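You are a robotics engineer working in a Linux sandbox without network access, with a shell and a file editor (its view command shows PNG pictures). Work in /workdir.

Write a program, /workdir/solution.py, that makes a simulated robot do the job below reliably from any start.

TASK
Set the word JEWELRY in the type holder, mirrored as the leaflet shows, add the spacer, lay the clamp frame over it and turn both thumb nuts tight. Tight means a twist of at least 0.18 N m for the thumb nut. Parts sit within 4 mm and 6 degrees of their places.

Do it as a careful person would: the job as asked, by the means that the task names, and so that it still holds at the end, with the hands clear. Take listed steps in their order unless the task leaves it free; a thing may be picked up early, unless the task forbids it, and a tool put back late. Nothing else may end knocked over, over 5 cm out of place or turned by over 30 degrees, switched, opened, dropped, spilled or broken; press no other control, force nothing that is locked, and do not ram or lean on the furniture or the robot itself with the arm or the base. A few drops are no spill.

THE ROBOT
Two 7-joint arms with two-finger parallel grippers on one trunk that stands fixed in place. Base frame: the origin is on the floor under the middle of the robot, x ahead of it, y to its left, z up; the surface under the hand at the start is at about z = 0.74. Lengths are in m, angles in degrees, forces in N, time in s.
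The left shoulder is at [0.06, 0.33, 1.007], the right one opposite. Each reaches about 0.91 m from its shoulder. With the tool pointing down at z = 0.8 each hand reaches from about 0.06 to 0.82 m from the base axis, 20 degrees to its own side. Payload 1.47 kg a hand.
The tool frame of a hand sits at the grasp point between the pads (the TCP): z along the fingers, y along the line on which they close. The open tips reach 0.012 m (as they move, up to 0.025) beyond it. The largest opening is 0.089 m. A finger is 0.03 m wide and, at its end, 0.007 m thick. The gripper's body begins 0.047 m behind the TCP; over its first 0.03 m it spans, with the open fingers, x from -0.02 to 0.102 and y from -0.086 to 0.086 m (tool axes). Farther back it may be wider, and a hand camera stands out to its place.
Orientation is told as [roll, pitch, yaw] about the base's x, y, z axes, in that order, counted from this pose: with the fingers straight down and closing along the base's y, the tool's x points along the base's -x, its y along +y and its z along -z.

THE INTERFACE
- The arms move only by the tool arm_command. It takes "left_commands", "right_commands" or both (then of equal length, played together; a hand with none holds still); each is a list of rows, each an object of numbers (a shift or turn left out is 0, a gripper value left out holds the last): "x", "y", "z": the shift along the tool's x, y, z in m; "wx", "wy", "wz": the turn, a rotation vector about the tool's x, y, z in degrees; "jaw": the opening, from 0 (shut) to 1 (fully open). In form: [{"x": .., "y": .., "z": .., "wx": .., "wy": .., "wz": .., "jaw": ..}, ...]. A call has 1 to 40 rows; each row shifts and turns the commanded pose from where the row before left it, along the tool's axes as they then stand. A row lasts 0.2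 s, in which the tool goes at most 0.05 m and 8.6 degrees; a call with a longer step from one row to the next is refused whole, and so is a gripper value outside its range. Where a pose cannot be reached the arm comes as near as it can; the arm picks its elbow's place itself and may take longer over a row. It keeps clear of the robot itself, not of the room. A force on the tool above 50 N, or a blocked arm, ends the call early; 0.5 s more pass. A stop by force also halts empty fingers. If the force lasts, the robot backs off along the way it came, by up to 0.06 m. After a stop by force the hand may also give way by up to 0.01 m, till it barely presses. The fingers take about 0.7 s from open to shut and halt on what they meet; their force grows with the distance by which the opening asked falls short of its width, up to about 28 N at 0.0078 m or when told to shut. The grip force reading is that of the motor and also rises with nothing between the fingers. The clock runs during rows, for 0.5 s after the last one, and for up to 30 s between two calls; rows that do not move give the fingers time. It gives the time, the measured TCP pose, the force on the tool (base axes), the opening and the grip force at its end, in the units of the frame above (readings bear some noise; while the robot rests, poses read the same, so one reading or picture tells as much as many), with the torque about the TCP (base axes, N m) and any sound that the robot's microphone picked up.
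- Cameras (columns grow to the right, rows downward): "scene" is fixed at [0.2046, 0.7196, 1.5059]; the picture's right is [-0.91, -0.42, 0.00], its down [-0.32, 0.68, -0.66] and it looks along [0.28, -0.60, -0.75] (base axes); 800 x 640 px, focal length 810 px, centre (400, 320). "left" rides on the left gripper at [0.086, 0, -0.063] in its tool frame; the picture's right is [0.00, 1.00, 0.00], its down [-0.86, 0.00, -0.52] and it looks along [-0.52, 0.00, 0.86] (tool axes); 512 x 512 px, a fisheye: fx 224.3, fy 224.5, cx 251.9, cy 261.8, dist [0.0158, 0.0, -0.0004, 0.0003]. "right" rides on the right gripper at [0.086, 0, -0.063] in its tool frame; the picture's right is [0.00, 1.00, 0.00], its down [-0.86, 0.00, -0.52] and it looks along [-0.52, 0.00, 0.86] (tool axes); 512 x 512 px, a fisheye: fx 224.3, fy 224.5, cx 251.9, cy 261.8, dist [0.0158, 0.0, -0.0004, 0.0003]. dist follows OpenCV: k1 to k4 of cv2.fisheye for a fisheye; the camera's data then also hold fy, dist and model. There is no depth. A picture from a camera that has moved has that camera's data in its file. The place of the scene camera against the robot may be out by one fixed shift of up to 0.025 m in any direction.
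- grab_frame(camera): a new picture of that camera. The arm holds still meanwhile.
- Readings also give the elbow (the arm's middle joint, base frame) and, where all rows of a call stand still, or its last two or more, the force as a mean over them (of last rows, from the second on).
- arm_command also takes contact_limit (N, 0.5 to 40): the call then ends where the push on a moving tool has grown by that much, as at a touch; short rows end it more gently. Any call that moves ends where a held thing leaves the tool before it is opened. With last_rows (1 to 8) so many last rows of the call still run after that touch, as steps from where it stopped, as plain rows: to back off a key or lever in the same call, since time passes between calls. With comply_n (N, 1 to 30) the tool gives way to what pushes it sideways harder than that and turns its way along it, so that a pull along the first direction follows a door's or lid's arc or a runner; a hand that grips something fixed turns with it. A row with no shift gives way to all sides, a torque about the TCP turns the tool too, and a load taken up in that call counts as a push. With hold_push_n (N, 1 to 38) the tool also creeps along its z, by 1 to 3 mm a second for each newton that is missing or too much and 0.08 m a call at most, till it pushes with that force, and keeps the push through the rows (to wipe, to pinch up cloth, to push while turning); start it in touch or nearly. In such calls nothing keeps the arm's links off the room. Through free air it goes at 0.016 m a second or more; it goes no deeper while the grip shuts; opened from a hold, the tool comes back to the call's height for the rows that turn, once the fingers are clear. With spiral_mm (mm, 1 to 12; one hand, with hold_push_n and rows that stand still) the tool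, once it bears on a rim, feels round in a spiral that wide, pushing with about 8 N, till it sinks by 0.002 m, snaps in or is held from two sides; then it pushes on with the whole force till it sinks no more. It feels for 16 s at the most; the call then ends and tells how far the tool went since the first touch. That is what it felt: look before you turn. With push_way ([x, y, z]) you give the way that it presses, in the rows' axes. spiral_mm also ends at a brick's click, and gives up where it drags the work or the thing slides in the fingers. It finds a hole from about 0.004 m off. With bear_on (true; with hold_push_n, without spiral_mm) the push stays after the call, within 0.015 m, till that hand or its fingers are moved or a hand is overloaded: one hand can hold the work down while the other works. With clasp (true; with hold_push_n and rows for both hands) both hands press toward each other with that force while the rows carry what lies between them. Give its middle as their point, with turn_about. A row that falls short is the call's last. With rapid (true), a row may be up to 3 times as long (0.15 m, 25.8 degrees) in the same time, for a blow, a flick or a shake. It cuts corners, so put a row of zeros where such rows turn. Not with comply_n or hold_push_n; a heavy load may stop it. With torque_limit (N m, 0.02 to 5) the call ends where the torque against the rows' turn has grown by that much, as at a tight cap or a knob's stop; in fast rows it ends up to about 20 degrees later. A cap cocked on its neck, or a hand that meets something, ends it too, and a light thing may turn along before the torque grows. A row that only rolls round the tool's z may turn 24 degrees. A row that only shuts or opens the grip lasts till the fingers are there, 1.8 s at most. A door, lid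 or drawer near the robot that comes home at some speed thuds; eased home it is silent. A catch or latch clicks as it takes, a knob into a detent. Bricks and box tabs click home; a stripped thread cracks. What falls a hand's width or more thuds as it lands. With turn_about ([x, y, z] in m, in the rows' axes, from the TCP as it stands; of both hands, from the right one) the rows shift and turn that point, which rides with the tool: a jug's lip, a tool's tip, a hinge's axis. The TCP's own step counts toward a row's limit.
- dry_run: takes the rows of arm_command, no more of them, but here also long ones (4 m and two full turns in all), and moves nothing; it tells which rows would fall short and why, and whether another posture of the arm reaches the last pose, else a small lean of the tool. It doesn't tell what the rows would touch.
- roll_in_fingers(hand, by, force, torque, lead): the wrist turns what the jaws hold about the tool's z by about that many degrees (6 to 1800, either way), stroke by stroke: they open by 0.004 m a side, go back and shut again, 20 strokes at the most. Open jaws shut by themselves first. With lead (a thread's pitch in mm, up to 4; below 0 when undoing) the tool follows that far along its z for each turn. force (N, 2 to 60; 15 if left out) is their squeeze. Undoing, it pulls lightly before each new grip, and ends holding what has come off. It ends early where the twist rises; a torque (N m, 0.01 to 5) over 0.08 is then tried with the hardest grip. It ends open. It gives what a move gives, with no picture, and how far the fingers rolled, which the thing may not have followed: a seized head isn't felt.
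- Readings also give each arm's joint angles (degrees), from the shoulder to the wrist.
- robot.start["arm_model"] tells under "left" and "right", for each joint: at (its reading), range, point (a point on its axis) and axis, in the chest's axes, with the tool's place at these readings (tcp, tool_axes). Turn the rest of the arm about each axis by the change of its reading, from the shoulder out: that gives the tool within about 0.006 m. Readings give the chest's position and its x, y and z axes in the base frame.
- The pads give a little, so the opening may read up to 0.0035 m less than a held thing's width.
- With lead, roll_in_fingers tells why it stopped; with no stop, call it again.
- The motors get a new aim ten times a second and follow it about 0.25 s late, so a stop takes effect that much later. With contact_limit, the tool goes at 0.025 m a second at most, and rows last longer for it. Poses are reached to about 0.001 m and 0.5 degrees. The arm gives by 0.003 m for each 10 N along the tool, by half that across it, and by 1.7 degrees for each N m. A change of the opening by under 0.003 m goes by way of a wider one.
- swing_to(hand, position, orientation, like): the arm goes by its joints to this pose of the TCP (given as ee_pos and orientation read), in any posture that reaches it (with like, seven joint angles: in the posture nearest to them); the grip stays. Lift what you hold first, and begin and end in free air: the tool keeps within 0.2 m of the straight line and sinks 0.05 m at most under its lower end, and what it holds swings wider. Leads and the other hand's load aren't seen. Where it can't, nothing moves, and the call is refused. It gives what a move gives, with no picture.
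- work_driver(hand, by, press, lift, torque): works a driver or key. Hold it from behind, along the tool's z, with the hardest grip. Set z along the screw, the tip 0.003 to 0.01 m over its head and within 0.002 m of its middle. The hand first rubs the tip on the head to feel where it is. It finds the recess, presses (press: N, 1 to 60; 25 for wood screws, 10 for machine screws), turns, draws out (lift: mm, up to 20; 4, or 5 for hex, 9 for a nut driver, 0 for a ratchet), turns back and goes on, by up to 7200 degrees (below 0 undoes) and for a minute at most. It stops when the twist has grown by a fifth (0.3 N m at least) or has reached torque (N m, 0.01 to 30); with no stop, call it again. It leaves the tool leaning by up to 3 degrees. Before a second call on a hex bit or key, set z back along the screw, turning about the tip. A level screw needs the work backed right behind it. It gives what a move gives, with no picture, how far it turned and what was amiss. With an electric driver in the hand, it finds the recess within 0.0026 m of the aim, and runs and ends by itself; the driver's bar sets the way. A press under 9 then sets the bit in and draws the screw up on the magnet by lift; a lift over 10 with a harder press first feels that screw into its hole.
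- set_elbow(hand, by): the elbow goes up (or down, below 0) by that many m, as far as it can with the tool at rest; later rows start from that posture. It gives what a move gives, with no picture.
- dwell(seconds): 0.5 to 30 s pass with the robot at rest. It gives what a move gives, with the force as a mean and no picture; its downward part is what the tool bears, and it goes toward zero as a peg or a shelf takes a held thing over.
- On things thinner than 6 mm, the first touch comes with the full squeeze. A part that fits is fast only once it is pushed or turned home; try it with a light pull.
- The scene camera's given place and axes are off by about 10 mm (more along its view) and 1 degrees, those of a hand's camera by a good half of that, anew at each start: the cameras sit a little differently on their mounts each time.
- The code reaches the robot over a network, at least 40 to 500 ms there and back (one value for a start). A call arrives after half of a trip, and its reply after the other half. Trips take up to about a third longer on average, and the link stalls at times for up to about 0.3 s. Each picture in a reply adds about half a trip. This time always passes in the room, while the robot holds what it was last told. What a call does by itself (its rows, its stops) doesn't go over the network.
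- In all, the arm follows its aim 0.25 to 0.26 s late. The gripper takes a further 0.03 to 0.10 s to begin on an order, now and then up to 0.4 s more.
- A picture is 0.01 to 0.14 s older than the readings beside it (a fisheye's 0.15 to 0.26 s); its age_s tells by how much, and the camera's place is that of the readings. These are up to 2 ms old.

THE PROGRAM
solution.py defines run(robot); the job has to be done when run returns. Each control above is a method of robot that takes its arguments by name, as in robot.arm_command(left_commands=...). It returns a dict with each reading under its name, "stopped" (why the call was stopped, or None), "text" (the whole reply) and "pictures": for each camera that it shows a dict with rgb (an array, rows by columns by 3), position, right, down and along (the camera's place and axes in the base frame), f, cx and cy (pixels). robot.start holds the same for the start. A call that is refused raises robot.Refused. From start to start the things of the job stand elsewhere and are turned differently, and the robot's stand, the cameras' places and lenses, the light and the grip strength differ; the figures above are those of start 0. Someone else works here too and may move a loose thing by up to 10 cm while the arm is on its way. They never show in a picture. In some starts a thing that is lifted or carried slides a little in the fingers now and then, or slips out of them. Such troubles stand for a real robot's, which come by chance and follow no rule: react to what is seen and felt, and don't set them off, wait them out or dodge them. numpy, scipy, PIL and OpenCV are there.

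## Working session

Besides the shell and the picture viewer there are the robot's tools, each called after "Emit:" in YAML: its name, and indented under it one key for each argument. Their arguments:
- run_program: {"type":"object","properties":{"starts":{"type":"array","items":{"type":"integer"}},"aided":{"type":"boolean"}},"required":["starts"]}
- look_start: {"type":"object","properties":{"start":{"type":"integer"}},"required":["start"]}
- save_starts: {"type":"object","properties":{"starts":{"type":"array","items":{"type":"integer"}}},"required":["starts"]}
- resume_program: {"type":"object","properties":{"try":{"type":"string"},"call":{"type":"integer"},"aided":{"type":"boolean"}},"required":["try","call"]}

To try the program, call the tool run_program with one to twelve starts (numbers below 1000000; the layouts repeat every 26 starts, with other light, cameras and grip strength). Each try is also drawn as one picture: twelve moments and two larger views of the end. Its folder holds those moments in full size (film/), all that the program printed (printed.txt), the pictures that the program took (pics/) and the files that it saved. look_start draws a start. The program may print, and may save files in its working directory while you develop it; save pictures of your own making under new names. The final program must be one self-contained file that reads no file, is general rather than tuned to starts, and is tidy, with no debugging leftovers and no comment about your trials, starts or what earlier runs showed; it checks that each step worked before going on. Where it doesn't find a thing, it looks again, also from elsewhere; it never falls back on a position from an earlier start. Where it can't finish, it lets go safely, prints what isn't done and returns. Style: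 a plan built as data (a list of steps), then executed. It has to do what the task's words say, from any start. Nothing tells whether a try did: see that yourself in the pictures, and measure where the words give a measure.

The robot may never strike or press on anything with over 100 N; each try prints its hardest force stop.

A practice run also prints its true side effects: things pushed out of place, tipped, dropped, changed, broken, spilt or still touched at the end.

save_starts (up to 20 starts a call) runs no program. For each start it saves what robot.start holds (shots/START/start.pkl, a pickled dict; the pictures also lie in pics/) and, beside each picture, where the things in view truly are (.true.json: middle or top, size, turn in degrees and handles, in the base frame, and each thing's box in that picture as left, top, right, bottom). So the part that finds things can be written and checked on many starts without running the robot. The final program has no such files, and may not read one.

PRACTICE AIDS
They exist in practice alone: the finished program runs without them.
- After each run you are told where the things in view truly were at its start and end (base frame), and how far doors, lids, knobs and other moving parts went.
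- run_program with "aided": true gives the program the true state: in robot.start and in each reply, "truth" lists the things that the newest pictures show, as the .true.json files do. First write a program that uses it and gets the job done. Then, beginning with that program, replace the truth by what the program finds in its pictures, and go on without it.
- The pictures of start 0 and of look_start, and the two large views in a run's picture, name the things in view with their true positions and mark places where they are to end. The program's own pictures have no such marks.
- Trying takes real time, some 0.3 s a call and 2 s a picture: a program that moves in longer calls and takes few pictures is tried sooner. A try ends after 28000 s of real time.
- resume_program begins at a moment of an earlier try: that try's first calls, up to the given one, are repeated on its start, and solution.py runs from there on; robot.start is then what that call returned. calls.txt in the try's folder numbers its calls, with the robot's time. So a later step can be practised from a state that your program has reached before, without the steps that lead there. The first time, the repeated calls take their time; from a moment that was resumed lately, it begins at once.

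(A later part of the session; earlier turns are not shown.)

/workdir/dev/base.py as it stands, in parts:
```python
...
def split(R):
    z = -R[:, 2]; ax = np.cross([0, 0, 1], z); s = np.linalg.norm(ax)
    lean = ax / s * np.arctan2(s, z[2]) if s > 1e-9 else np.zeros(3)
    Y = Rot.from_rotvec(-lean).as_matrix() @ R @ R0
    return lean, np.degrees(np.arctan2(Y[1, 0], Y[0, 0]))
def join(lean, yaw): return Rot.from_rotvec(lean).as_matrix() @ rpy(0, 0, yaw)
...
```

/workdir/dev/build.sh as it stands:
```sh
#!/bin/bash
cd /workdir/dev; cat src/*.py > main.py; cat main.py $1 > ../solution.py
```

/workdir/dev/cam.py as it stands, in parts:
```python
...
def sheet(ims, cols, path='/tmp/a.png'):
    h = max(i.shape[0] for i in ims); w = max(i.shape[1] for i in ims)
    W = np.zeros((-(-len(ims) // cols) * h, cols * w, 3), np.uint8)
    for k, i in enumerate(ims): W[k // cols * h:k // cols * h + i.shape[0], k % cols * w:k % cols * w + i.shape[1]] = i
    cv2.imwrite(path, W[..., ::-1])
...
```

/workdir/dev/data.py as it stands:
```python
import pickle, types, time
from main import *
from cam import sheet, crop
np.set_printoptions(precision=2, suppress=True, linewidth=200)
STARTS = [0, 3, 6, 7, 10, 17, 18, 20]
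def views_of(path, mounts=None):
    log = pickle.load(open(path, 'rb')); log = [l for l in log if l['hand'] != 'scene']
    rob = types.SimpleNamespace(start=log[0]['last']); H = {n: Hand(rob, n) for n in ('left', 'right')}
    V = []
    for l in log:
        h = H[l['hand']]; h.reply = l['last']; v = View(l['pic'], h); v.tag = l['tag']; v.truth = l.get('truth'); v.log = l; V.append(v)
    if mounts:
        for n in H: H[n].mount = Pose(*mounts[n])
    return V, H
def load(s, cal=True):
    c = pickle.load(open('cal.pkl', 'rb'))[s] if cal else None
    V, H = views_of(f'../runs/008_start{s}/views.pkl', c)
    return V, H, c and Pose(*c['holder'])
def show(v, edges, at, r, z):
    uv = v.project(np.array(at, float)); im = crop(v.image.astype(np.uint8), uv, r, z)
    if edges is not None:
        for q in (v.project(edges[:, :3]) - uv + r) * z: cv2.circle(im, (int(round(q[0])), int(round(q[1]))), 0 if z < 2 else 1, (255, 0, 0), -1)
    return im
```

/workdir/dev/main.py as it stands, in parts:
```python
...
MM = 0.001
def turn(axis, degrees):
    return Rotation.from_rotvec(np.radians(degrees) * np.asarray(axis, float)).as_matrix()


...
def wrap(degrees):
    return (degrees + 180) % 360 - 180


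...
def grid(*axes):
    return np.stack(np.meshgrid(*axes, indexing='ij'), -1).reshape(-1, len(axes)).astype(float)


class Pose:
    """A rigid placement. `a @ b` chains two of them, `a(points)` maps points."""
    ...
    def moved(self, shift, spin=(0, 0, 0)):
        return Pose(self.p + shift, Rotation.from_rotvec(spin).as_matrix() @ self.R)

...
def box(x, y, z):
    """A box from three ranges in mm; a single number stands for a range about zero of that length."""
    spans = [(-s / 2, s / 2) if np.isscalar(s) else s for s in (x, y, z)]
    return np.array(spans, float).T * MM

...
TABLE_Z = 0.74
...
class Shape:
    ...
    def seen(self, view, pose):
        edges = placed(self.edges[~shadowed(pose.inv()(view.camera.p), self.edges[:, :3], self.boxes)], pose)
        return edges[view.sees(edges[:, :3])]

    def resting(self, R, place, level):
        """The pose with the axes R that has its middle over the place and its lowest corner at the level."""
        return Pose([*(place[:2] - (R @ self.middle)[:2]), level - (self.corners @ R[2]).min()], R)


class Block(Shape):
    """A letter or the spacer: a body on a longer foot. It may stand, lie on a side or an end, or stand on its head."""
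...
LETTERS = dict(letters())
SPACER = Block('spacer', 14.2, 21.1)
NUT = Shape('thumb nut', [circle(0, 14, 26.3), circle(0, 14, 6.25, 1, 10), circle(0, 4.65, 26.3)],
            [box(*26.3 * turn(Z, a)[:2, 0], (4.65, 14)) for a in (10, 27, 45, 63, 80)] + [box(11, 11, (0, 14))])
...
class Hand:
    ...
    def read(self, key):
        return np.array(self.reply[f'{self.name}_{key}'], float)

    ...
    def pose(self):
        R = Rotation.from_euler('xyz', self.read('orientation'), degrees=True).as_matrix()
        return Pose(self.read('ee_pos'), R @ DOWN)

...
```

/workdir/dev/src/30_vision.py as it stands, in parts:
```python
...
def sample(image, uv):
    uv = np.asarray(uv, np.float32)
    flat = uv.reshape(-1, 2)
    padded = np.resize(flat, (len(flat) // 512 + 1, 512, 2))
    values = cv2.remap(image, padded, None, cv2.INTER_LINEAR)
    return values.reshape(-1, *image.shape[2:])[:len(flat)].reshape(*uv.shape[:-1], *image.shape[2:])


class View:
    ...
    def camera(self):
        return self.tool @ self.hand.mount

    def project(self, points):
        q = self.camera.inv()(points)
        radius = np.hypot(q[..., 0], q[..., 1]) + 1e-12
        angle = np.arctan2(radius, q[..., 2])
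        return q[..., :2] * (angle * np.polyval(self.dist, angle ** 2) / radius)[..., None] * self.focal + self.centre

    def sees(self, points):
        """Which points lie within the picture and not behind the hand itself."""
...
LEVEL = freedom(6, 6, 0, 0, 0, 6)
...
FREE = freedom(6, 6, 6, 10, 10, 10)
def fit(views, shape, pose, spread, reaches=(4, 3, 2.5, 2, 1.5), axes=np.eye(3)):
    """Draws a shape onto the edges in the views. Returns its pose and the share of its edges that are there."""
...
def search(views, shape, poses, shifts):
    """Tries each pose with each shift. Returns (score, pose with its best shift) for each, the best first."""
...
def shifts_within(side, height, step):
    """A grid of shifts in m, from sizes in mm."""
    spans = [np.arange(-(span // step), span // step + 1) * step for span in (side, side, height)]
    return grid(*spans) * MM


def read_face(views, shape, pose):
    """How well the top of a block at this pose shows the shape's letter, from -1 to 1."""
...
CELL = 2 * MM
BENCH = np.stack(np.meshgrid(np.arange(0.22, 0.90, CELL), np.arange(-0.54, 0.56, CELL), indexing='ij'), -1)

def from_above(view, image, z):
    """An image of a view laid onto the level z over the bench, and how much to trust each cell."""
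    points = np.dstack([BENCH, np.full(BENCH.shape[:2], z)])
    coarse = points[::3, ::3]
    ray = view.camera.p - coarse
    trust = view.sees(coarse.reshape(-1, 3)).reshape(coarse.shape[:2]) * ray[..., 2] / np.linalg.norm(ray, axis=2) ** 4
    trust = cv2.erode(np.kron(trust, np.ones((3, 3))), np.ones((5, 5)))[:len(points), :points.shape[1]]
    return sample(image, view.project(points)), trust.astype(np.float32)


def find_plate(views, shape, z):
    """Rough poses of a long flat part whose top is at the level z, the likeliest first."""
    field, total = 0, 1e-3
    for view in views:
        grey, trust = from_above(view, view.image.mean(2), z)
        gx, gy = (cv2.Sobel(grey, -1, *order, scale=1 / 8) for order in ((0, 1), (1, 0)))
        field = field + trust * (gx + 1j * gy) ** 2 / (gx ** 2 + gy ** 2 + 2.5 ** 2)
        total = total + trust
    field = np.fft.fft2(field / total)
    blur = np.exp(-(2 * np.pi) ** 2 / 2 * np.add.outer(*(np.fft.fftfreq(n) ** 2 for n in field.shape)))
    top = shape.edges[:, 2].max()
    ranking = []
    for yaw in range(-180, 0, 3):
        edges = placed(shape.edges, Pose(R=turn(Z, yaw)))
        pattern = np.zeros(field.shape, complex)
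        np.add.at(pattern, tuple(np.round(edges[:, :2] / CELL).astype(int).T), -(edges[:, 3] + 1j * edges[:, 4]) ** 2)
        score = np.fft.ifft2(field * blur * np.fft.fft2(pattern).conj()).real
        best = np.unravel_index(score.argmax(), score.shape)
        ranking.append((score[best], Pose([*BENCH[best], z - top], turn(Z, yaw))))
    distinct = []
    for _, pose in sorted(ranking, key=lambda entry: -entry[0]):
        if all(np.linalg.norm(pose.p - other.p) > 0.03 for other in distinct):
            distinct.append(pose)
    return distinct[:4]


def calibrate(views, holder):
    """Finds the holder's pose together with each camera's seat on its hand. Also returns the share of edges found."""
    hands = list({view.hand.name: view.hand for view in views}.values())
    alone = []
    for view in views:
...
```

View /tmp/a.png

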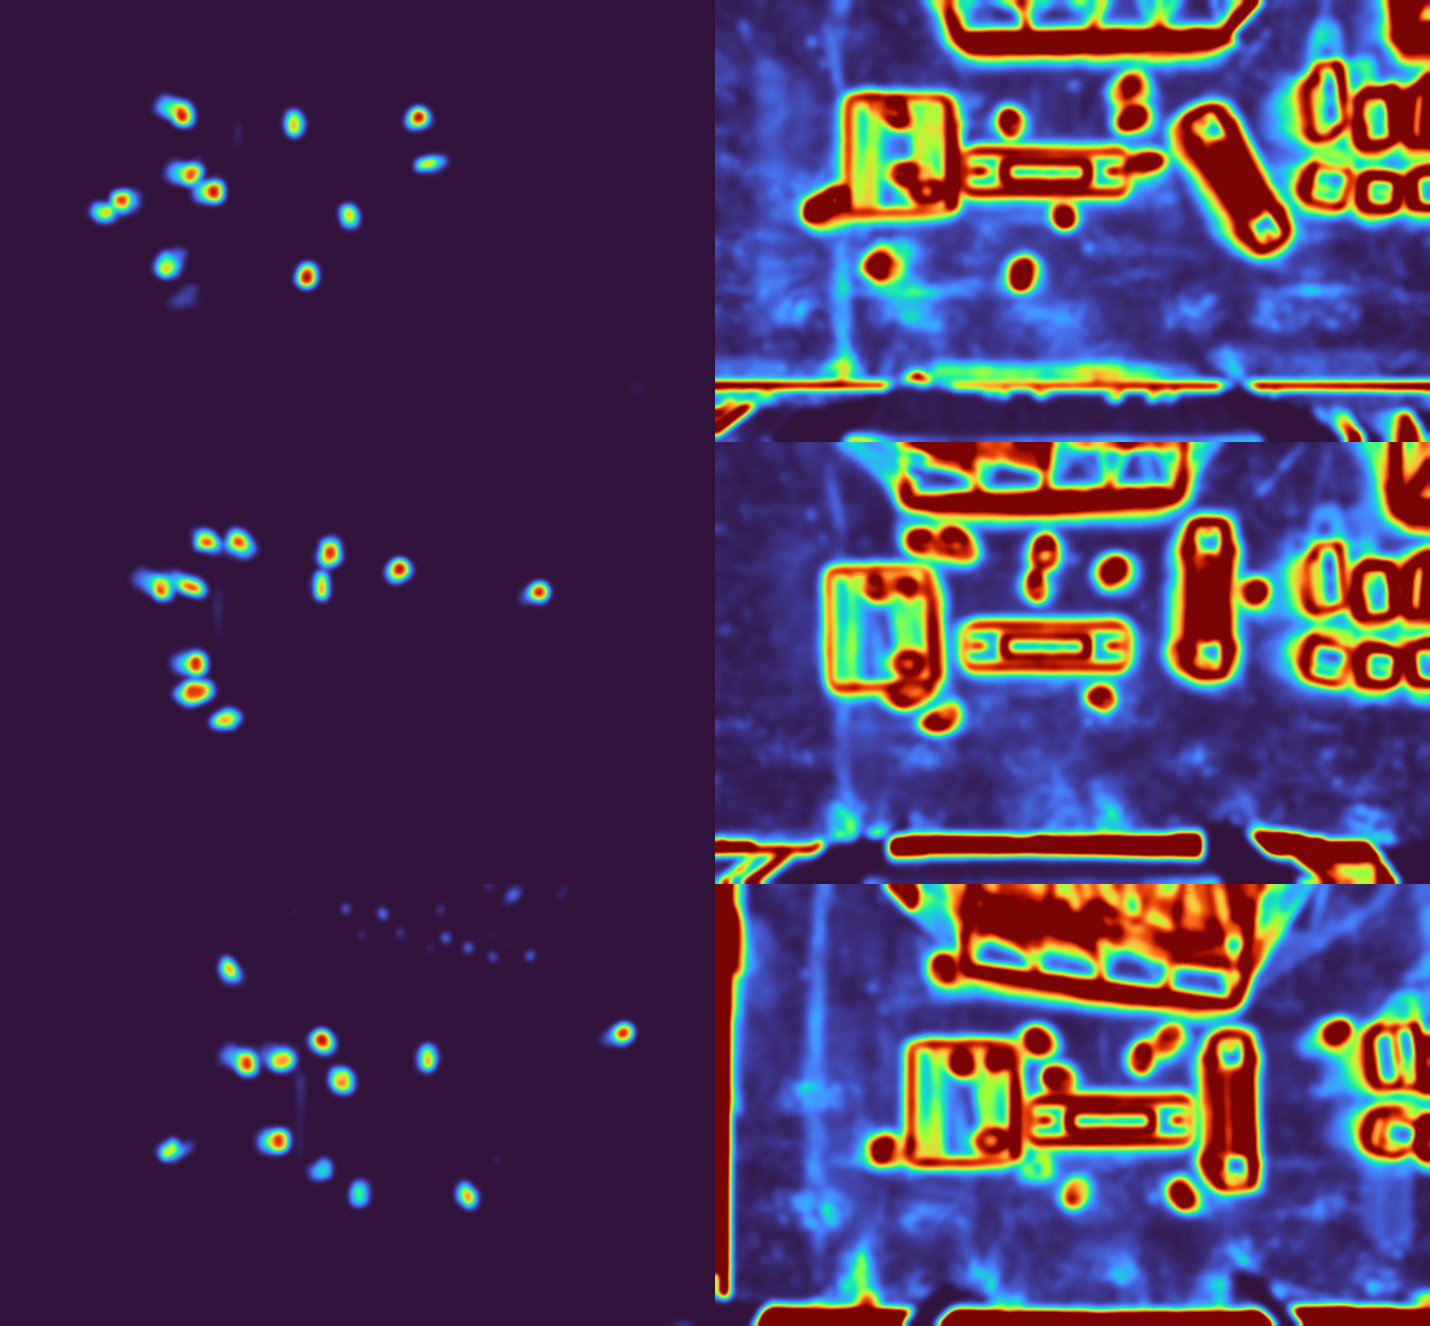

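```bash
cd /workdir/dev; python - <<'E'
s=open('src/30_vision.py').read()
i=s.index('def from_above'); j=s.index('def find_plate')
s=s[:i]+'''def from_above(view, image, z):
    """An image of a view laid onto the level z over the bench, and how much to trust each cell."""
    points = np.dstack([BENCH, np.full(BENCH.shape[:2], z)])
    coarse = points[::3, ::3]
    ray = view.camera.p - coarse
    trust = view.sees(coarse.reshape(-1, 3)).reshape(coarse.shape[:2]) * ray[..., 2] / np.linalg.norm(ray, axis=2) ** 4
    trust = cv2.erode(np.kron(trust, np.ones((3, 3))), np.ones((5, 5)))[:len(points), :points.shape[1]]
    return sample(image, view.project(points)), trust.astype(np.float32)


def chart(views, z):
    """Maps of the bench at the level z, each a mean over the views."""
    total, weight = 0, 1.0
    for view in views:
        red, yellow, light = np.moveaxis(view.tint, -1, 0)
        layers = dict(brass=np.clip((yellow - 0.48) / 0.15, 0, 1), wood=(yellow > 0.22) & (red > 0.15) & (red < 0.55),
                      clutter=(red > 0.6) | (light < -1.1), busy=np.linalg.norm(view.grain, axis=2), light=light)
        image, trust = from_above(view, np.dstack(list(layers.values())).astype(np.float32), z)
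        total, weight = total + image * trust[..., None], weight + trust
    return dict(zip(layers, np.moveaxis(total, -1, 0) / weight))


def peaks(field, least):
    """The places of a map's local maxima, the highest first."""
    field = cv2.GaussianBlur(field, (0, 0), 2.5)
    found = (field >= cv2.dilate(field, np.ones((11, 11)))) & (field > least)
    return list(BENCH[found][np.argsort(-field[found])])


def slabs(field, least, height):
    """An upright box of the given height, with its pose, for each patch of a map that is `least` cells across."""
    mask = cv2.morphologyEx((field > 0.5).astype(np.uint8), cv2.MORPH_OPEN, np.ones((least, least)))
    for outline in cv2.findContours(mask, cv2.RETR_EXTERNAL, cv2.CHAIN_APPROX_NONE)[0]:
        middle, size, yaw = cv2.minAreaRect(np.float32(BENCH[outline[:, 0, 1], outline[:, 0, 0]] / MM))
        yield Pose([*np.multiply(middle, MM), TABLE_Z], turn(Z, yaw)), [box(*np.add(size, CELL / MM), (0, height))]


def find_leaflet(light, beyond):
    """The leaflet as a sloping box, from its lower edge: the best long step to a lighter shade beyond an x."""
    rise = np.clip(cv2.Sobel(cv2.GaussianBlur(light, (0, 0), 1), -1, 0, 1, scale=1 / 8), -0.03, 0.03)
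    ranking = []
    for yaw in np.arange(-20, 20.1, 0.5):
        places = BENCH + BENCH[..., 1:] * [-np.tan(np.radians(yaw)), 0]
        score = cv2.blur(sample(rise, ((places - BENCH[0, 0]) / CELL)[..., ::-1]), (210, 1)) * (places[..., 0] > beyond)
        ranking.append((score.max(), yaw, places.reshape(-1, 2)[score.argmax()]))
    _, yaw, place = max(ranking, key=lambda entry: entry[0])
    return Pose([*place, TABLE_Z], turn(Z, yaw - 90) @ turn(X, 57)), [box(430, (0, 320), (-200, 0))]


'''+s[j:]
open('src/30_vision.py','w').write(s)
open('src/35_things.py','w').write('''# ---------------------------------------------------------------- telling the parts apart

LEANS = [turn(turn(Z, way)[:, 0], 20) for way in range(0, 360, 45)]


class Thing:
    """A loose part. `merit` tells how well the pictures bear it out; `named` is false for a letter not yet read."""

    def __init__(self, shape, pose, merit, named=True):
        self.shape, self.pose, self.merit, self.named = shape, pose, merit, named
        self.close_up = False

    @property
    def middle(self):
        return self.pose(self.shape.middle)


def trials(views, shapes, rests, yaws, place, levels, spread, count):
    """The best few fits (shape, pose, share) among some shapes resting in some ways near a place."""
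    side = np.arange(-8, 8.1, 1.6) * MM
    shifts = grid(side, side, levels)
    ranking = [(score, shape, pose) for shape in shapes for score, pose in search(
        views, shape, [shape.resting(turn(Z, yaw) @ rest, place, 0) .moved(levels[0] * Z) for rest in rests for yaw in yaws],
        shifts - levels[0] * Z)[:count]]
    ranking.sort(key=lambda entry: -entry[0])
    return [(shape, *fit(views, shape, pose, spread, (3, 2, 1.5))) for _, shape, pose in ranking[:count]]


def read_letter(views, fits, spread):
    """The letter whose face shows best on any of the fitted blocks."""
    poses = [Pose(pose.p, pose.R @ turn(Z, flip)) for _, pose, _ in fits for flip in (0, 180)]
    guesses = sorted(((read_face(views, shape, pose), shape, pose) for shape in LETTERS.values() for pose in poses),
                     key=lambda entry: -entry[0])
    refits = [(shape, fit(views, shape, pose, spread, (3, 2, 1.5, 1.5))[0]) for _, shape, pose in guesses[:3]]
    return [Thing(shape, pose, read_face(views, shape, pose)) for shape, pose in refits]


def best(things):
    return max(things, key=lambda thing: thing.merit, default=Thing(None, None, 0))


def recognise_brass(views, place, levels):
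    probes = [LETTERS[name] for name in 'LYW']
    half, full = range(0, 180, 12), range(0, 360, 12)
    letter = best(read_letter(views, trials(views, probes, Block.rests[:1], half, place, levels, LEVEL, 3), LEVEL))
    nut = best(Thing(*found) for found in trials(views, [NUT], NUT.rests, [0], place, levels, LEVEL, 1))
    lean = best(read_letter(views, trials(views, probes[1:2], LEANS, half, place, levels, FREE, 4), FREE))
    lying = best(Thing(*found, named=False) for found in trials(views, probes, Block.rests[1:], full, place, levels, LEVEL, 5))
    return letter, nut, lean, lying


def recognise_spacer(views, place, levels):
    return [best(Thing(*found) for found in trials(views, [SPACER], rests, range(0, 360, 12), place, levels, LEVEL, 3)) for rests in (Block.rests[:1], Block.rests[1:])]

''')
E
./build.sh; cat > r1.py <<'E'
from data import *
import sys
def near(V,place,n=3):
    p=np.r_[place,TABLE_Z+0.015]
    c=[v for v in V if v.sees(p+shifts_within(14,0,14)).all()]
    return sorted(c,key=lambda v:np.linalg.norm(v.camera.p-p))[:n]
def desc(t,tr):
    if t.shape is None: return '-'
    return '%s %.2f e%.1f y%d t%d'%(t.shape.name[0],t.merit,np.linalg.norm(t.middle[:2]-tr['centre'][:2])*1e3,wrap(t.pose.yaw-tr['yaw']),t.pose.tilt)
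for s in map(int,sys.argv[2:]):
    V,H,hol=load(s); S=[v for v in V if v.tag in('survey','calib')]
    c=chart(S,TABLE_Z+0.014); T=[t for v in V for t in v.truth if t['name'].split()[0] in('letter','thumb','spacer')]
    lf=find_leaflet(chart(S,TABLE_Z+0.002)['light'],hol.p[0]+0.1)[0]; print(s,'leaflet',lf.p,lf.yaw,[(p.p[:2],p.yaw,b[0][1]*2) for p,b in slabs(c['wood'],20,8)])
    for p in peaks(c['brass'],0.2):
        tr=min(T,key=lambda t:np.linalg.norm(p-t['centre'][:2])); t0=time.time()
        vs=near(S,p) if sys.argv[1]=='far' else [v for v in V if isinstance(v.tag,tuple) and np.linalg.norm(np.subtract(v.tag[1],tr['centre']))<0.003]
        r=recognise_brass(vs,p,[TABLE_Z,TABLE_Z+0.008]) if vs else []
        print(tr['name'][:8],'t%d'%tr['tilt'],'d%.0f'%(1e3*np.linalg.norm(p-tr['centre'][:2])),'|',' | '.join(desc(t,tr) for t in r),'%.1fs'%(time.time()-t0))
E
(python r1.py far 6 18 > /tmp/o1 &  python r1.py close 6 18 > /tmp/o2; wait); cat /tmp/o1 /tmp/o2
```

```text
6 leaflet [ 0.85 -0.01  0.74] -90.5 [(array([0.67, 0.28]), np.float64(89.99999999999999), array([0.16, 0.17, 0.02]))]
thumb nu t0 d1 | L 0.43 e4.8 y15 t0 | t 0.83 e0.6 y-155 t0 | L 0.35 e7.3 y-166 t18 | Y 0.39 e2.5 y8 t90 1.5s
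thumb nu t0 d2 | J 0.49 e6.1 y70 t0 | t 0.88 e0.2 y-69 t0 | P 0.45 e3.0 y-152 t20 | L 0.42 e1.4 y-110 t90 1.5s
letter f t0 d0 | F 0.91 e0.1 y0 t0 | t 0.31 e3.6 y87 t0 | R 0.59 e1.2 y1 t20 | Y 0.47 e4.2 y153 t89 1.4s
letter p t0 d2 | P 0.91 e0.2 y0 t0 | t 0.34 e2.4 y89 t0 | L 0.61 e1.3 y179 t6 | L 0.44 e0.7 y172 t180 1.4s
letter l t90 d4 | L 0.52 e5.7 y31 t0 | t 0.35 e2.0 y-44 t0 | L 0.44 e6.1 y41 t21 | L 0.83 e1.5 y-50 t90 1.5s
letter j t0 d1 | J 0.90 e0.2 y1 t0 | t 0.33 e3.1 y113 t0 | L 0.79 e0.2 y7 t13 | W 0.45 e5.3 y-66 t101 1.4s
letter e t0 d7 | E 0.87 e0.5 y0 t0 | t 0.29 e4.8 y103 t0 | E 0.76 e1.3 y0 t14 | Y 0.41 e0.6 y-170 t101 1.4s
letter w t0 d7 | W 0.91 e0.3 y0 t0 | t 0.43 e1.6 y114 t0 | W 0.91 e0.5 y0 t0 | W 0.66 e0.4 y110 t89 1.4s
letter y t0 d5 | Y 0.95 e0.4 y0 t0 | t 0.27 e3.8 y-97 t0 | Y 0.93 e1.9 y1 t11 | Y 0.52 e2.4 y179 t179 1.4s
letter r t0 d9 | R 0.86 e0.4 y0 t0 | t 0.43 e0.7 y6 t0 | L 0.67 e2.6 y2 t12 | Y 0.57 e2.5 y-1 t179 1.5s
letter e t0 d5 | E 0.89 e0.8 y0 t0 | t 0.21 e4.1 y-15 t0 | L 0.67 e1.3 y2 t17 | Y 0.38 e0.4 y-1 t101 1.4s
18 leaflet [0.82 0.05 0.74] -88.5 [(array([0.62, 0.3 ]), np.float64(0.0), array([0.18, 0.16, 0.02]))]
thumb nu t0 d2 | L 0.47 e0.6 y12 t0 | t 0.82 e0.6 y27 t0 | L 0.38 e2.4 y-36 t30 | L 0.36 e1.3 y-52 t89 1.3s
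thumb nu t0 d2 | L 0.34 e2.1 y24 t0 | t 0.74 e0.6 y17 t0 | L 0.45 e3.0 y-73 t25 | L 0.37 e1.3 y-30 t90 1.3s
letter f t0 d1 | F 0.88 e0.9 y0 t0 | t 0.24 e3.4 y86 t0 | L 0.63 e1.5 y-2 t15 | L 0.43 e0.9 y1 t101 1.3s
letter r t0 d4 | F 0.72 e1.5 y0 t0 | t 0.25 e3.6 y153 t0 | L 0.86 e3.7 y179 t18 | Y 0.44 e3.9 y76 t90 1.4s
letter w t24 d6 | Y 0.52 e0.9 y-6 t0 | t 0.31 e4.1 y-171 t0 | W 0.95 e0.7 y0 t24 | W 0.37 e1.7 y90 t101 1.3s
letter y t0 d2 | Y 0.92 e0.5 y0 t0 | t 0.32 e0.2 y-21 t0 | L 0.66 e3.8 y4 t10 | W 0.41 e2.2 y63 t89 1.3s
letter p t0 d6 | P 0.92 e0.5 y0 t0 | t 0.26 e2.5 y86 t0 | P 0.75 e0.6 y-1 t6 | L 0.43 e3.3 y0 t179 1.2s
letter e t0 d1 | E 0.93 e0.4 y0 t0 | t 0.23 e8.0 y16 t0 | E 0.38 e2.3 y0 t23 | L 0.53 e0.8 y-178 t101 1.2s
letter e t0 d5 | E 0.88 e0.5 y0 t0 | t 0.33 e1.3 y-179 t0 | E 0.45 e0.7 y178 t8 | L 0.42 e0.8 y-5 t101 1.3s
letter l t0 d6 | L 0.93 e0.3 y0 t0 | t 0.23 e4.2 y-91 t0 | J 0.78 e2.1 y-7 t16 | L 0.48 e0.2 y0 t101 1.3s
letter j t0 d0 | J 0.96 e0.5 y0 t0 | t 0.26 e0.3 y26 t0 | L 0.54 e2.0 y1 t19 | L 0.47 e2.7 y-179 t180 1.3s
6 leaflet [ 0.85 -0.01  0.74] -90.5 [(array([0.67, 0.28]), np.float64(89.99999999999999), array([0.16, 0.17, 0.02]))]
thumb nu t0 d1 | J 0.38 e2.0 y13 t0 | t 0.96 e0.3 y-156 t0 | J 0.43 e0.5 y41 t15 | L 0.26 e1.1 y-156 t89 1.0s
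thumb nu t0 d2 | J 0.34 e1.3 y167 t0 | t 0.79 e0.6 y-69 t0 | J 0.35 e1.2 y136 t14 | Y 0.23 e7.3 y98 t180 1.1s
letter f t0 d0 | F 0.93 e0.2 y0 t0 | t 0.29 e1.3 y88 t0 | E 0.61 e0.6 y-4 t15 | L 0.45 e4.8 y128 t89 1.0s
letter p t0 d2 | P 0.95 e0.7 y0 t0 | t 0.35 e0.7 y89 t0 | P 0.82 e1.2 y0 t14 | L 0.49 e4.1 y97 t90 1.0s
letter l t90 d4 | L 0.29 e6.7 y44 t0 | t 0.31 e2.2 y-43 t0 | L 0.31 e4.2 y29 t16 | L 0.84 e1.6 y-36 t89 1.0s
letter j t0 d1 | J 0.92 e0.0 y0 t0 | t 0.32 e1.0 y113 t0 | J 0.73 e3.4 y1 t17 | W 0.42 e5.4 y176 t89 1.0s
letter e t0 d7 | E 0.93 e0.4 y0 t0 | t 0.33 e0.8 y104 t0 | E 0.87 e2.0 y-1 t9 | L 0.44 e1.0 y177 t101 1.0s
letter w t0 d7 | W 0.45 e4.7 y-3 t0 | t 0.19 e5.0 y113 t0 | P 0.36 e2.3 y178 t15 | W 0.34 e0.3 y-166 t89 1.0s
letter y t0 d5 | Y 0.93 e0.3 y0 t0 | t 0.27 e5.6 y-98 t0 | Y 0.78 e5.3 y-5 t15 | W 0.50 e2.8 y21 t89 1.0s
letter r t0 d9 | R 0.86 e0.3 y0 t0 | t 0.34 e4.6 y7 t0 | L 0.32 e5.3 y0 t21 | W 0.45 e3.4 y106 t89 1.1s
letter e t0 d5 | E 0.87 e0.5 y0 t0 | t 0.26 e5.0 y-15 t0 | L 0.56 e4.3 y-6 t26 | L 0.40 e4.5 y-145 t90 1.0s
18 leaflet [0.82 0.05 0.74] -88.5 [(array([0.62, 0.3 ]), np.float64(0.0), array([0.18, 0.16, 0.02]))]
thumb nu t0 d2 | R 0.33 e1.8 y9 t0 | t 0.85 e0.4 y27 t0 | L 0.35 e3.2 y-32 t21 | L 0.22 e0.2 y42 t90 1.1s
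thumb nu t0 d2 | J 0.37 e2.8 y-170 t0 | t 0.81 e0.1 y16 t0 | L 0.33 e2.4 y-27 t20 | L 0.23 e1.0 y39 t90 1.0s
letter f t0 d1 | F 0.95 e0.7 y0 t0 | t 0.29 e1.8 y86 t0 | E 0.77 e1.5 y-3 t15 | L 0.41 e5.7 y56 t90 1.0s
letter r t0 d4 | R 0.93 e0.4 y1 t0 | t 0.28 e5.4 y154 t0 | L 0.78 e5.1 y-176 t18 | Y 0.44 e2.7 y179 t180 1.0s
letter w t24 d6 | W 0.68 e2.0 y1 t0 | t 0.30 e3.8 y-171 t0 | W 0.71 e0.9 y-179 t29 | L 0.37 e2.9 y178 t89 0.9s
letter y t0 d2 | Y 0.94 e0.5 y0 t0 | t 0.29 e5.9 y-22 t0 | L 0.52 e0.7 y179 t20 | Y 0.45 e3.3 y0 t180 0.9s
letter p t0 d6 | P 0.96 e0.6 y0 t0 | t 0.31 e2.3 y87 t0 | L 0.59 e5.3 y0 t21 | L 0.44 e3.0 y80 t89 0.9s
letter e t0 d1 | E 0.91 e0.4 y0 t0 | t 0.32 e7.6 y15 t0 | L 0.56 e6.1 y6 t27 | L 0.42 e4.2 y-141 t90 0.9s
letter e t0 d5 | E 0.90 e0.5 y0 t0 | t 0.26 e1.2 y-179 t0 | L 0.54 e3.7 y169 t24 | L 0.43 e4.3 y-8 t90 0.9s
letter l t0 d6 | L 0.90 e0.3 y0 t0 | t 0.29 e0.7 y-92 t0 | L 0.83 e2.4 y-178 t16 | L 0.40 e5.3 y-2 t90 0.9s
letter j t0 d0 | J 0.90 e0.8 y0 t0 | t 0.32 e1.5 y25 t0 | L 0.61 e2.6 y0 t20 | W 0.40 e6.1 y11 t89 1.0s
```

```bash
cd /workdir/dev; cat > src/35_things.py <<'E'
# ---------------------------------------------------------------- telling the parts apart

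LEANS = [turn(turn(Z, way)[:, 0], 20) for way in range(0, 360, 45)]
SURE, LIKELY = 0.72, 0.55


class Thing:
    """A loose part. `merit` tells how well the pictures bear it out, from 0 to 1."""

    def __init__(self, shape, pose, merit):
        self.shape, self.pose, self.merit = shape, pose, merit
        self.inspected = False

    @property
    def middle(self):
        return self.pose(self.shape.middle)

    @property
    def standing(self):
        return self.pose.tilt < 50


def best(things):
    return max(things, key=lambda thing: thing.merit, default=Thing(None, None, 0.0))


def judge(views, shape, pose, spread, axes=np.eye(3), readable=None):
    """Fits a shape near a pose. A letter that shows its face is turned the way it reads, and is judged by that too."""
    pose, share = fit(views, shape, pose, spread, (3, 2, 2, 1.5), axes)
    if shape.face is None or not (pose.tilt < 50 if readable is None else readable):
        return Thing(shape, pose, share)
    return best(Thing(shape, way, (share + read_face(views, shape, way)) / 2)
                for way in (pose, pose @ Pose(R=turn(Z, 180))))


def recognise(views, place, levels, brass):
    """The part that best explains the views near a place, resting at one of the levels."""
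    side = np.arange(-8, 8.1, 1.6) * MM
    shifts = grid(side, side, np.subtract(levels, levels[0]))
    half, full = range(0, 180, 12), range(0, 360, 12)
    blocks = list(LETTERS.values()) if brass else [SPACER]
    stages = [[(blocks, Block.rests[:1], half, LEVEL), ([NUT] * brass, NUT.rests[:1], [0], LEVEL)],
              [(blocks, Block.rests[1:], full, LEVEL), ([NUT] * brass, NUT.rests[1:], half, LEVEL)],
              [(blocks, LEANS, half, FREE)]]
    found = []
    for stage in stages:
        for shapes, rests, yaws, spread in stage:
            for shape in shapes:
                poses = [shape.resting(turn(Z, yaw) @ rest, place, levels[0]) for rest in rests for yaw in yaws]
                ranking = search(views, shape, poses, shifts)[:1 + len(rests)]
                found += [judge(views, shape, pose, spread) for _, pose in ranking]
        if best(found).merit > SURE:
            break
    return best(found)

E
./build.sh; cat > r1.py <<'E'
from data import *
import sys
def near(V,place,n=3):
    p=np.r_[place,TABLE_Z+0.015]
    c=[v for v in V if v.sees(p+shifts_within(14,0,14)).all()]
    return sorted(c,key=lambda v:np.linalg.norm(v.camera.p-p))[:n]
def desc(t,tr):
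    if t.shape is None: return '-'
    return '%s %.2f e%.1f y%d t%d'%(t.shape.name[0],t.merit,np.linalg.norm(t.middle[:2]-tr['centre'][:2])*1e3,wrap(t.pose.yaw-tr['yaw']),t.pose.tilt)
for s in STARTS:
    V,H,hol=load(s); S=[v for v in V if v.tag in('survey','calib')]
    c=chart(S,TABLE_Z+0.014); T=[t for v in V for t in v.truth if t['name'].split()[0] in('letter','thumb','spacer')]
    print(s,end=': '); t0=time.time()
    for p,br in [(p,True) for p in peaks(c['brass'],0.2)]+[(np.array([t for t in T if t['name']=='spacer'][0]['centre'][:2])+0.003,False)]:
        tr=min(T,key=lambda t:np.linalg.norm(p-t['centre'][:2]))
        vs=near(S,p) if sys.argv[1]=='far' else [v for v in V if isinstance(v.tag,tuple) and np.linalg.norm(np.subtract(v.tag[1],tr['centre']))<0.003]
        if not vs: continue
        r=recognise(vs,p,[TABLE_Z,TABLE_Z+0.008],br); nm=tr['name'].replace('letter ','')[0].upper()
        ok=r.shape.name[0].upper()==nm and r.merit>SURE and tr['tilt']==0 and np.linalg.norm(r.middle[:2]-tr['centre'][:2])<0.0012
        print(nm+'%.2f'%r.merit if ok else '[%s t%d d%.0f -> %s]'%(nm,tr['tilt'],1e3*np.linalg.norm(p-tr['centre'][:2]),desc(r,tr)),end=' ')
    print('%.0fs'%(time.time()-t0))
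E
(python r1.py far  > /tmp/o1 &  python r1.py close > /tmp/o2; wait); cat /tmp/o1 /tmp/o2
```

```text
0: T0.84 F0.76 T0.83 Y0.83 W0.86 [E t0 d4 -> E 0.71 e1.4 y0 t1] R0.77 E0.83 P0.78 J0.73 L0.80 [S t0 d4 -> s 0.62 e0.5 y0 t0] 12s
3: F0.80 T0.76 W0.76 [Y t15 d5 -> Y 0.75 e0.7 y0 t14] R0.82 T0.72 J0.78 L0.86 P0.81 E0.75 E0.73 [S t0 d4 -> s 0.64 e0.8 y1 t0] 12s
6: T0.82 T0.88 F0.85 P0.82 [L t90 d4 -> L 0.83 e1.6 y-44 t89] J0.83 E0.78 W0.87 Y0.80 R0.81 E0.72 [S t0 d4 -> s 0.54 e0.6 y4 t4] 8s
7: T0.88 F0.81 T0.85 [E t90 d3 -> E 0.80 e1.1 y150 t89] Y0.85 L0.82 R0.78 P0.84 J0.84 W0.82 E0.83 S0.72 8s
10: T0.84 T0.80 F0.80 P0.80 W0.78 L0.82 R0.75 E0.78 J0.80 [E t0 d3 -> E 0.76 e1.3 y0 t0] [Y t0 d5 -> Y 0.70 e0.6 y0 t0] [Y t0 d7 -> L 0.33 e1.4 y-179 t0] [S t0 d4 -> s 0.62 e0.7 y0 t2] 16s
17: T0.84 [T t0 d2 -> t 0.83 e1.2 y80 t0] F0.74 E0.82 L0.82 P0.84 W0.82 [E t0 d3 -> E 0.70 e1.0 y1 t0] [Y t19 d4 -> Y 0.79 e0.4 y0 t17] J0.74 R0.80 [S t0 d4 -> s 0.70 e0.6 y179 t0] 17s
18: T0.82 T0.74 F0.80 [R t0 d4 -> L 0.68 e3.9 y179 t18] [W t24 d6 -> W 0.81 e0.7 y0 t23] Y0.76 P0.79 E0.76 [E t0 d5 -> E 0.70 e0.5 y0 t0] L0.78 J0.85 [S t0 d4 -> s 0.70 e0.9 y179 t0] 21s
20: T0.82 T0.86 F0.79 P0.79 [J t90 d3 -> J 0.70 e2.2 y10 t89] [Y t0 d9 -> Y 0.89 e21.7 y-170 t101] E0.84 W0.85 R0.80 L0.87 E0.80 [S t0 d177 -> L 0.55 e172.3 y-66 t17] [S t0 d4 -> s 0.66 e0.4 y0 t0] 17s
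0: T0.88 F0.81 T0.79 Y0.79 W0.80 E0.77 R0.81 E0.80 P0.84 J0.80 L0.75 [S t0 d4 -> s 0.66 e0.4 y1 t1] 5s
3: F0.83 T0.87 W0.81 [Y t15 d5 -> Y 0.77 e0.9 y0 t14] R0.85 T0.84 J0.86 L0.83 P0.83 E0.81 E0.78 S0.76 8s
6: T0.96 T0.79 F0.83 P0.82 [L t90 d4 -> L 0.84 e1.6 y-36 t89] J0.83 E0.83 [W t0 d7 -> L 0.37 e10.5 y-178 t23] Y0.85 R0.77 [E t0 d5 -> E 0.71 e0.5 y0 t0] [S t0 d4 -> s 0.64 e0.7 y0 t0] 12s
7: T0.88 F0.80 T0.92 [E t90 d3 -> E 0.79 e0.9 y143 t89] Y0.86 L0.83 R0.81 P0.80 J0.83 W0.83 E0.75 [S t0 d4 -> s 0.70 e0.7 y0 t0] 6s
10: T0.87 T0.85 F0.82 P0.82 W0.85 L0.77 R0.73 [E t0 d7 -> E 0.73 e1.3 y0 t0] J0.79 E0.78 [Y t0 d5 -> L 0.40 e9.4 y0 t27] [S t0 d4 -> s 0.53 e0.3 y0 t0] 8s
17: T0.85 T0.87 F0.82 [E t0 d1 -> E 0.71 e0.6 y0 t0] L0.83 P0.80 W0.81 E0.72 [Y t19 d4 -> Y 0.76 e1.2 y-1 t16] J0.76 R0.80 [S t0 d4 -> s 0.66 e0.6 y-179 t0] 11s
18: T0.85 T0.82 F0.81 R0.82 [W t24 d6 -> W 0.72 e1.1 y-1 t24] Y0.81 P0.80 E0.73 E0.77 L0.78 J0.81 [S t0 d4 -> s 0.64 e1.0 y-179 t0] 8s
20: T0.90 T0.88 F0.83 P0.82 [J t90 d3 -> J 0.78 e1.5 y20 t89] Y0.83 E0.78 W0.82 R0.84 L0.81 E0.80 [S t0 d177 -> F 0.50 e187.6 y-175 t101] [S t0 d4 -> s 0.69 e0.8 y0 t0] 10s
```

```bash
cd /workdir/dev; cat > r2.py <<'E'
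from data import *
def near(V,place,n=3):
    p=np.r_[place,TABLE_Z+0.015]
    c=[v for v in V if v.sees(p+shifts_within(14,0,14)).all()]
    return sorted(c,key=lambda v:np.linalg.norm(v.camera.p-p))[:n]
ims=[]
for s,nm in ((20,'letter y'),(18,'letter r')):
    V,H,hol=load(s); S=[v for v in V if v.tag in('survey','calib')]
    c=chart(S,TABLE_Z+0.014); tr=[t for v in V for t in v.truth if t['name'].startswith(nm)][0]; print(tr)
    p=min(peaks(c['brass'],0.2),key=lambda p:np.linalg.norm(p-tr['centre'][:2])); vs=near(S,p); r=recognise(vs,p,[TABLE_Z,TABLE_Z+0.008],True)
    print(p,len(vs),[len(r.shape.seen(v,r.pose)) for v in vs])
    ims+=[show(v,r.shape.seen(v,r.pose),tr['centre'],40,4) for v in vs]
sheet(ims,4)
E
python r2.py
```

```text
{'name': 'letter y type', 'centre': [0.299, 0.223, 0.752], 'size': [0.018, 0.027, 0.025], 'yaw': 37.0, 'tilt': 0, 'foot_top_z': [0.74, 0.765]}
[0.3  0.22] 1 [65]
{'name': 'letter r type', 'centre': [0.732, 0.052, 0.752], 'size': [0.017, 0.027, 0.025], 'yaw': -154.0, 'tilt': 0, 'foot_top_z': [0.74, 0.765]}
[0.73 0.05] 3 [87, 89, 91]
```

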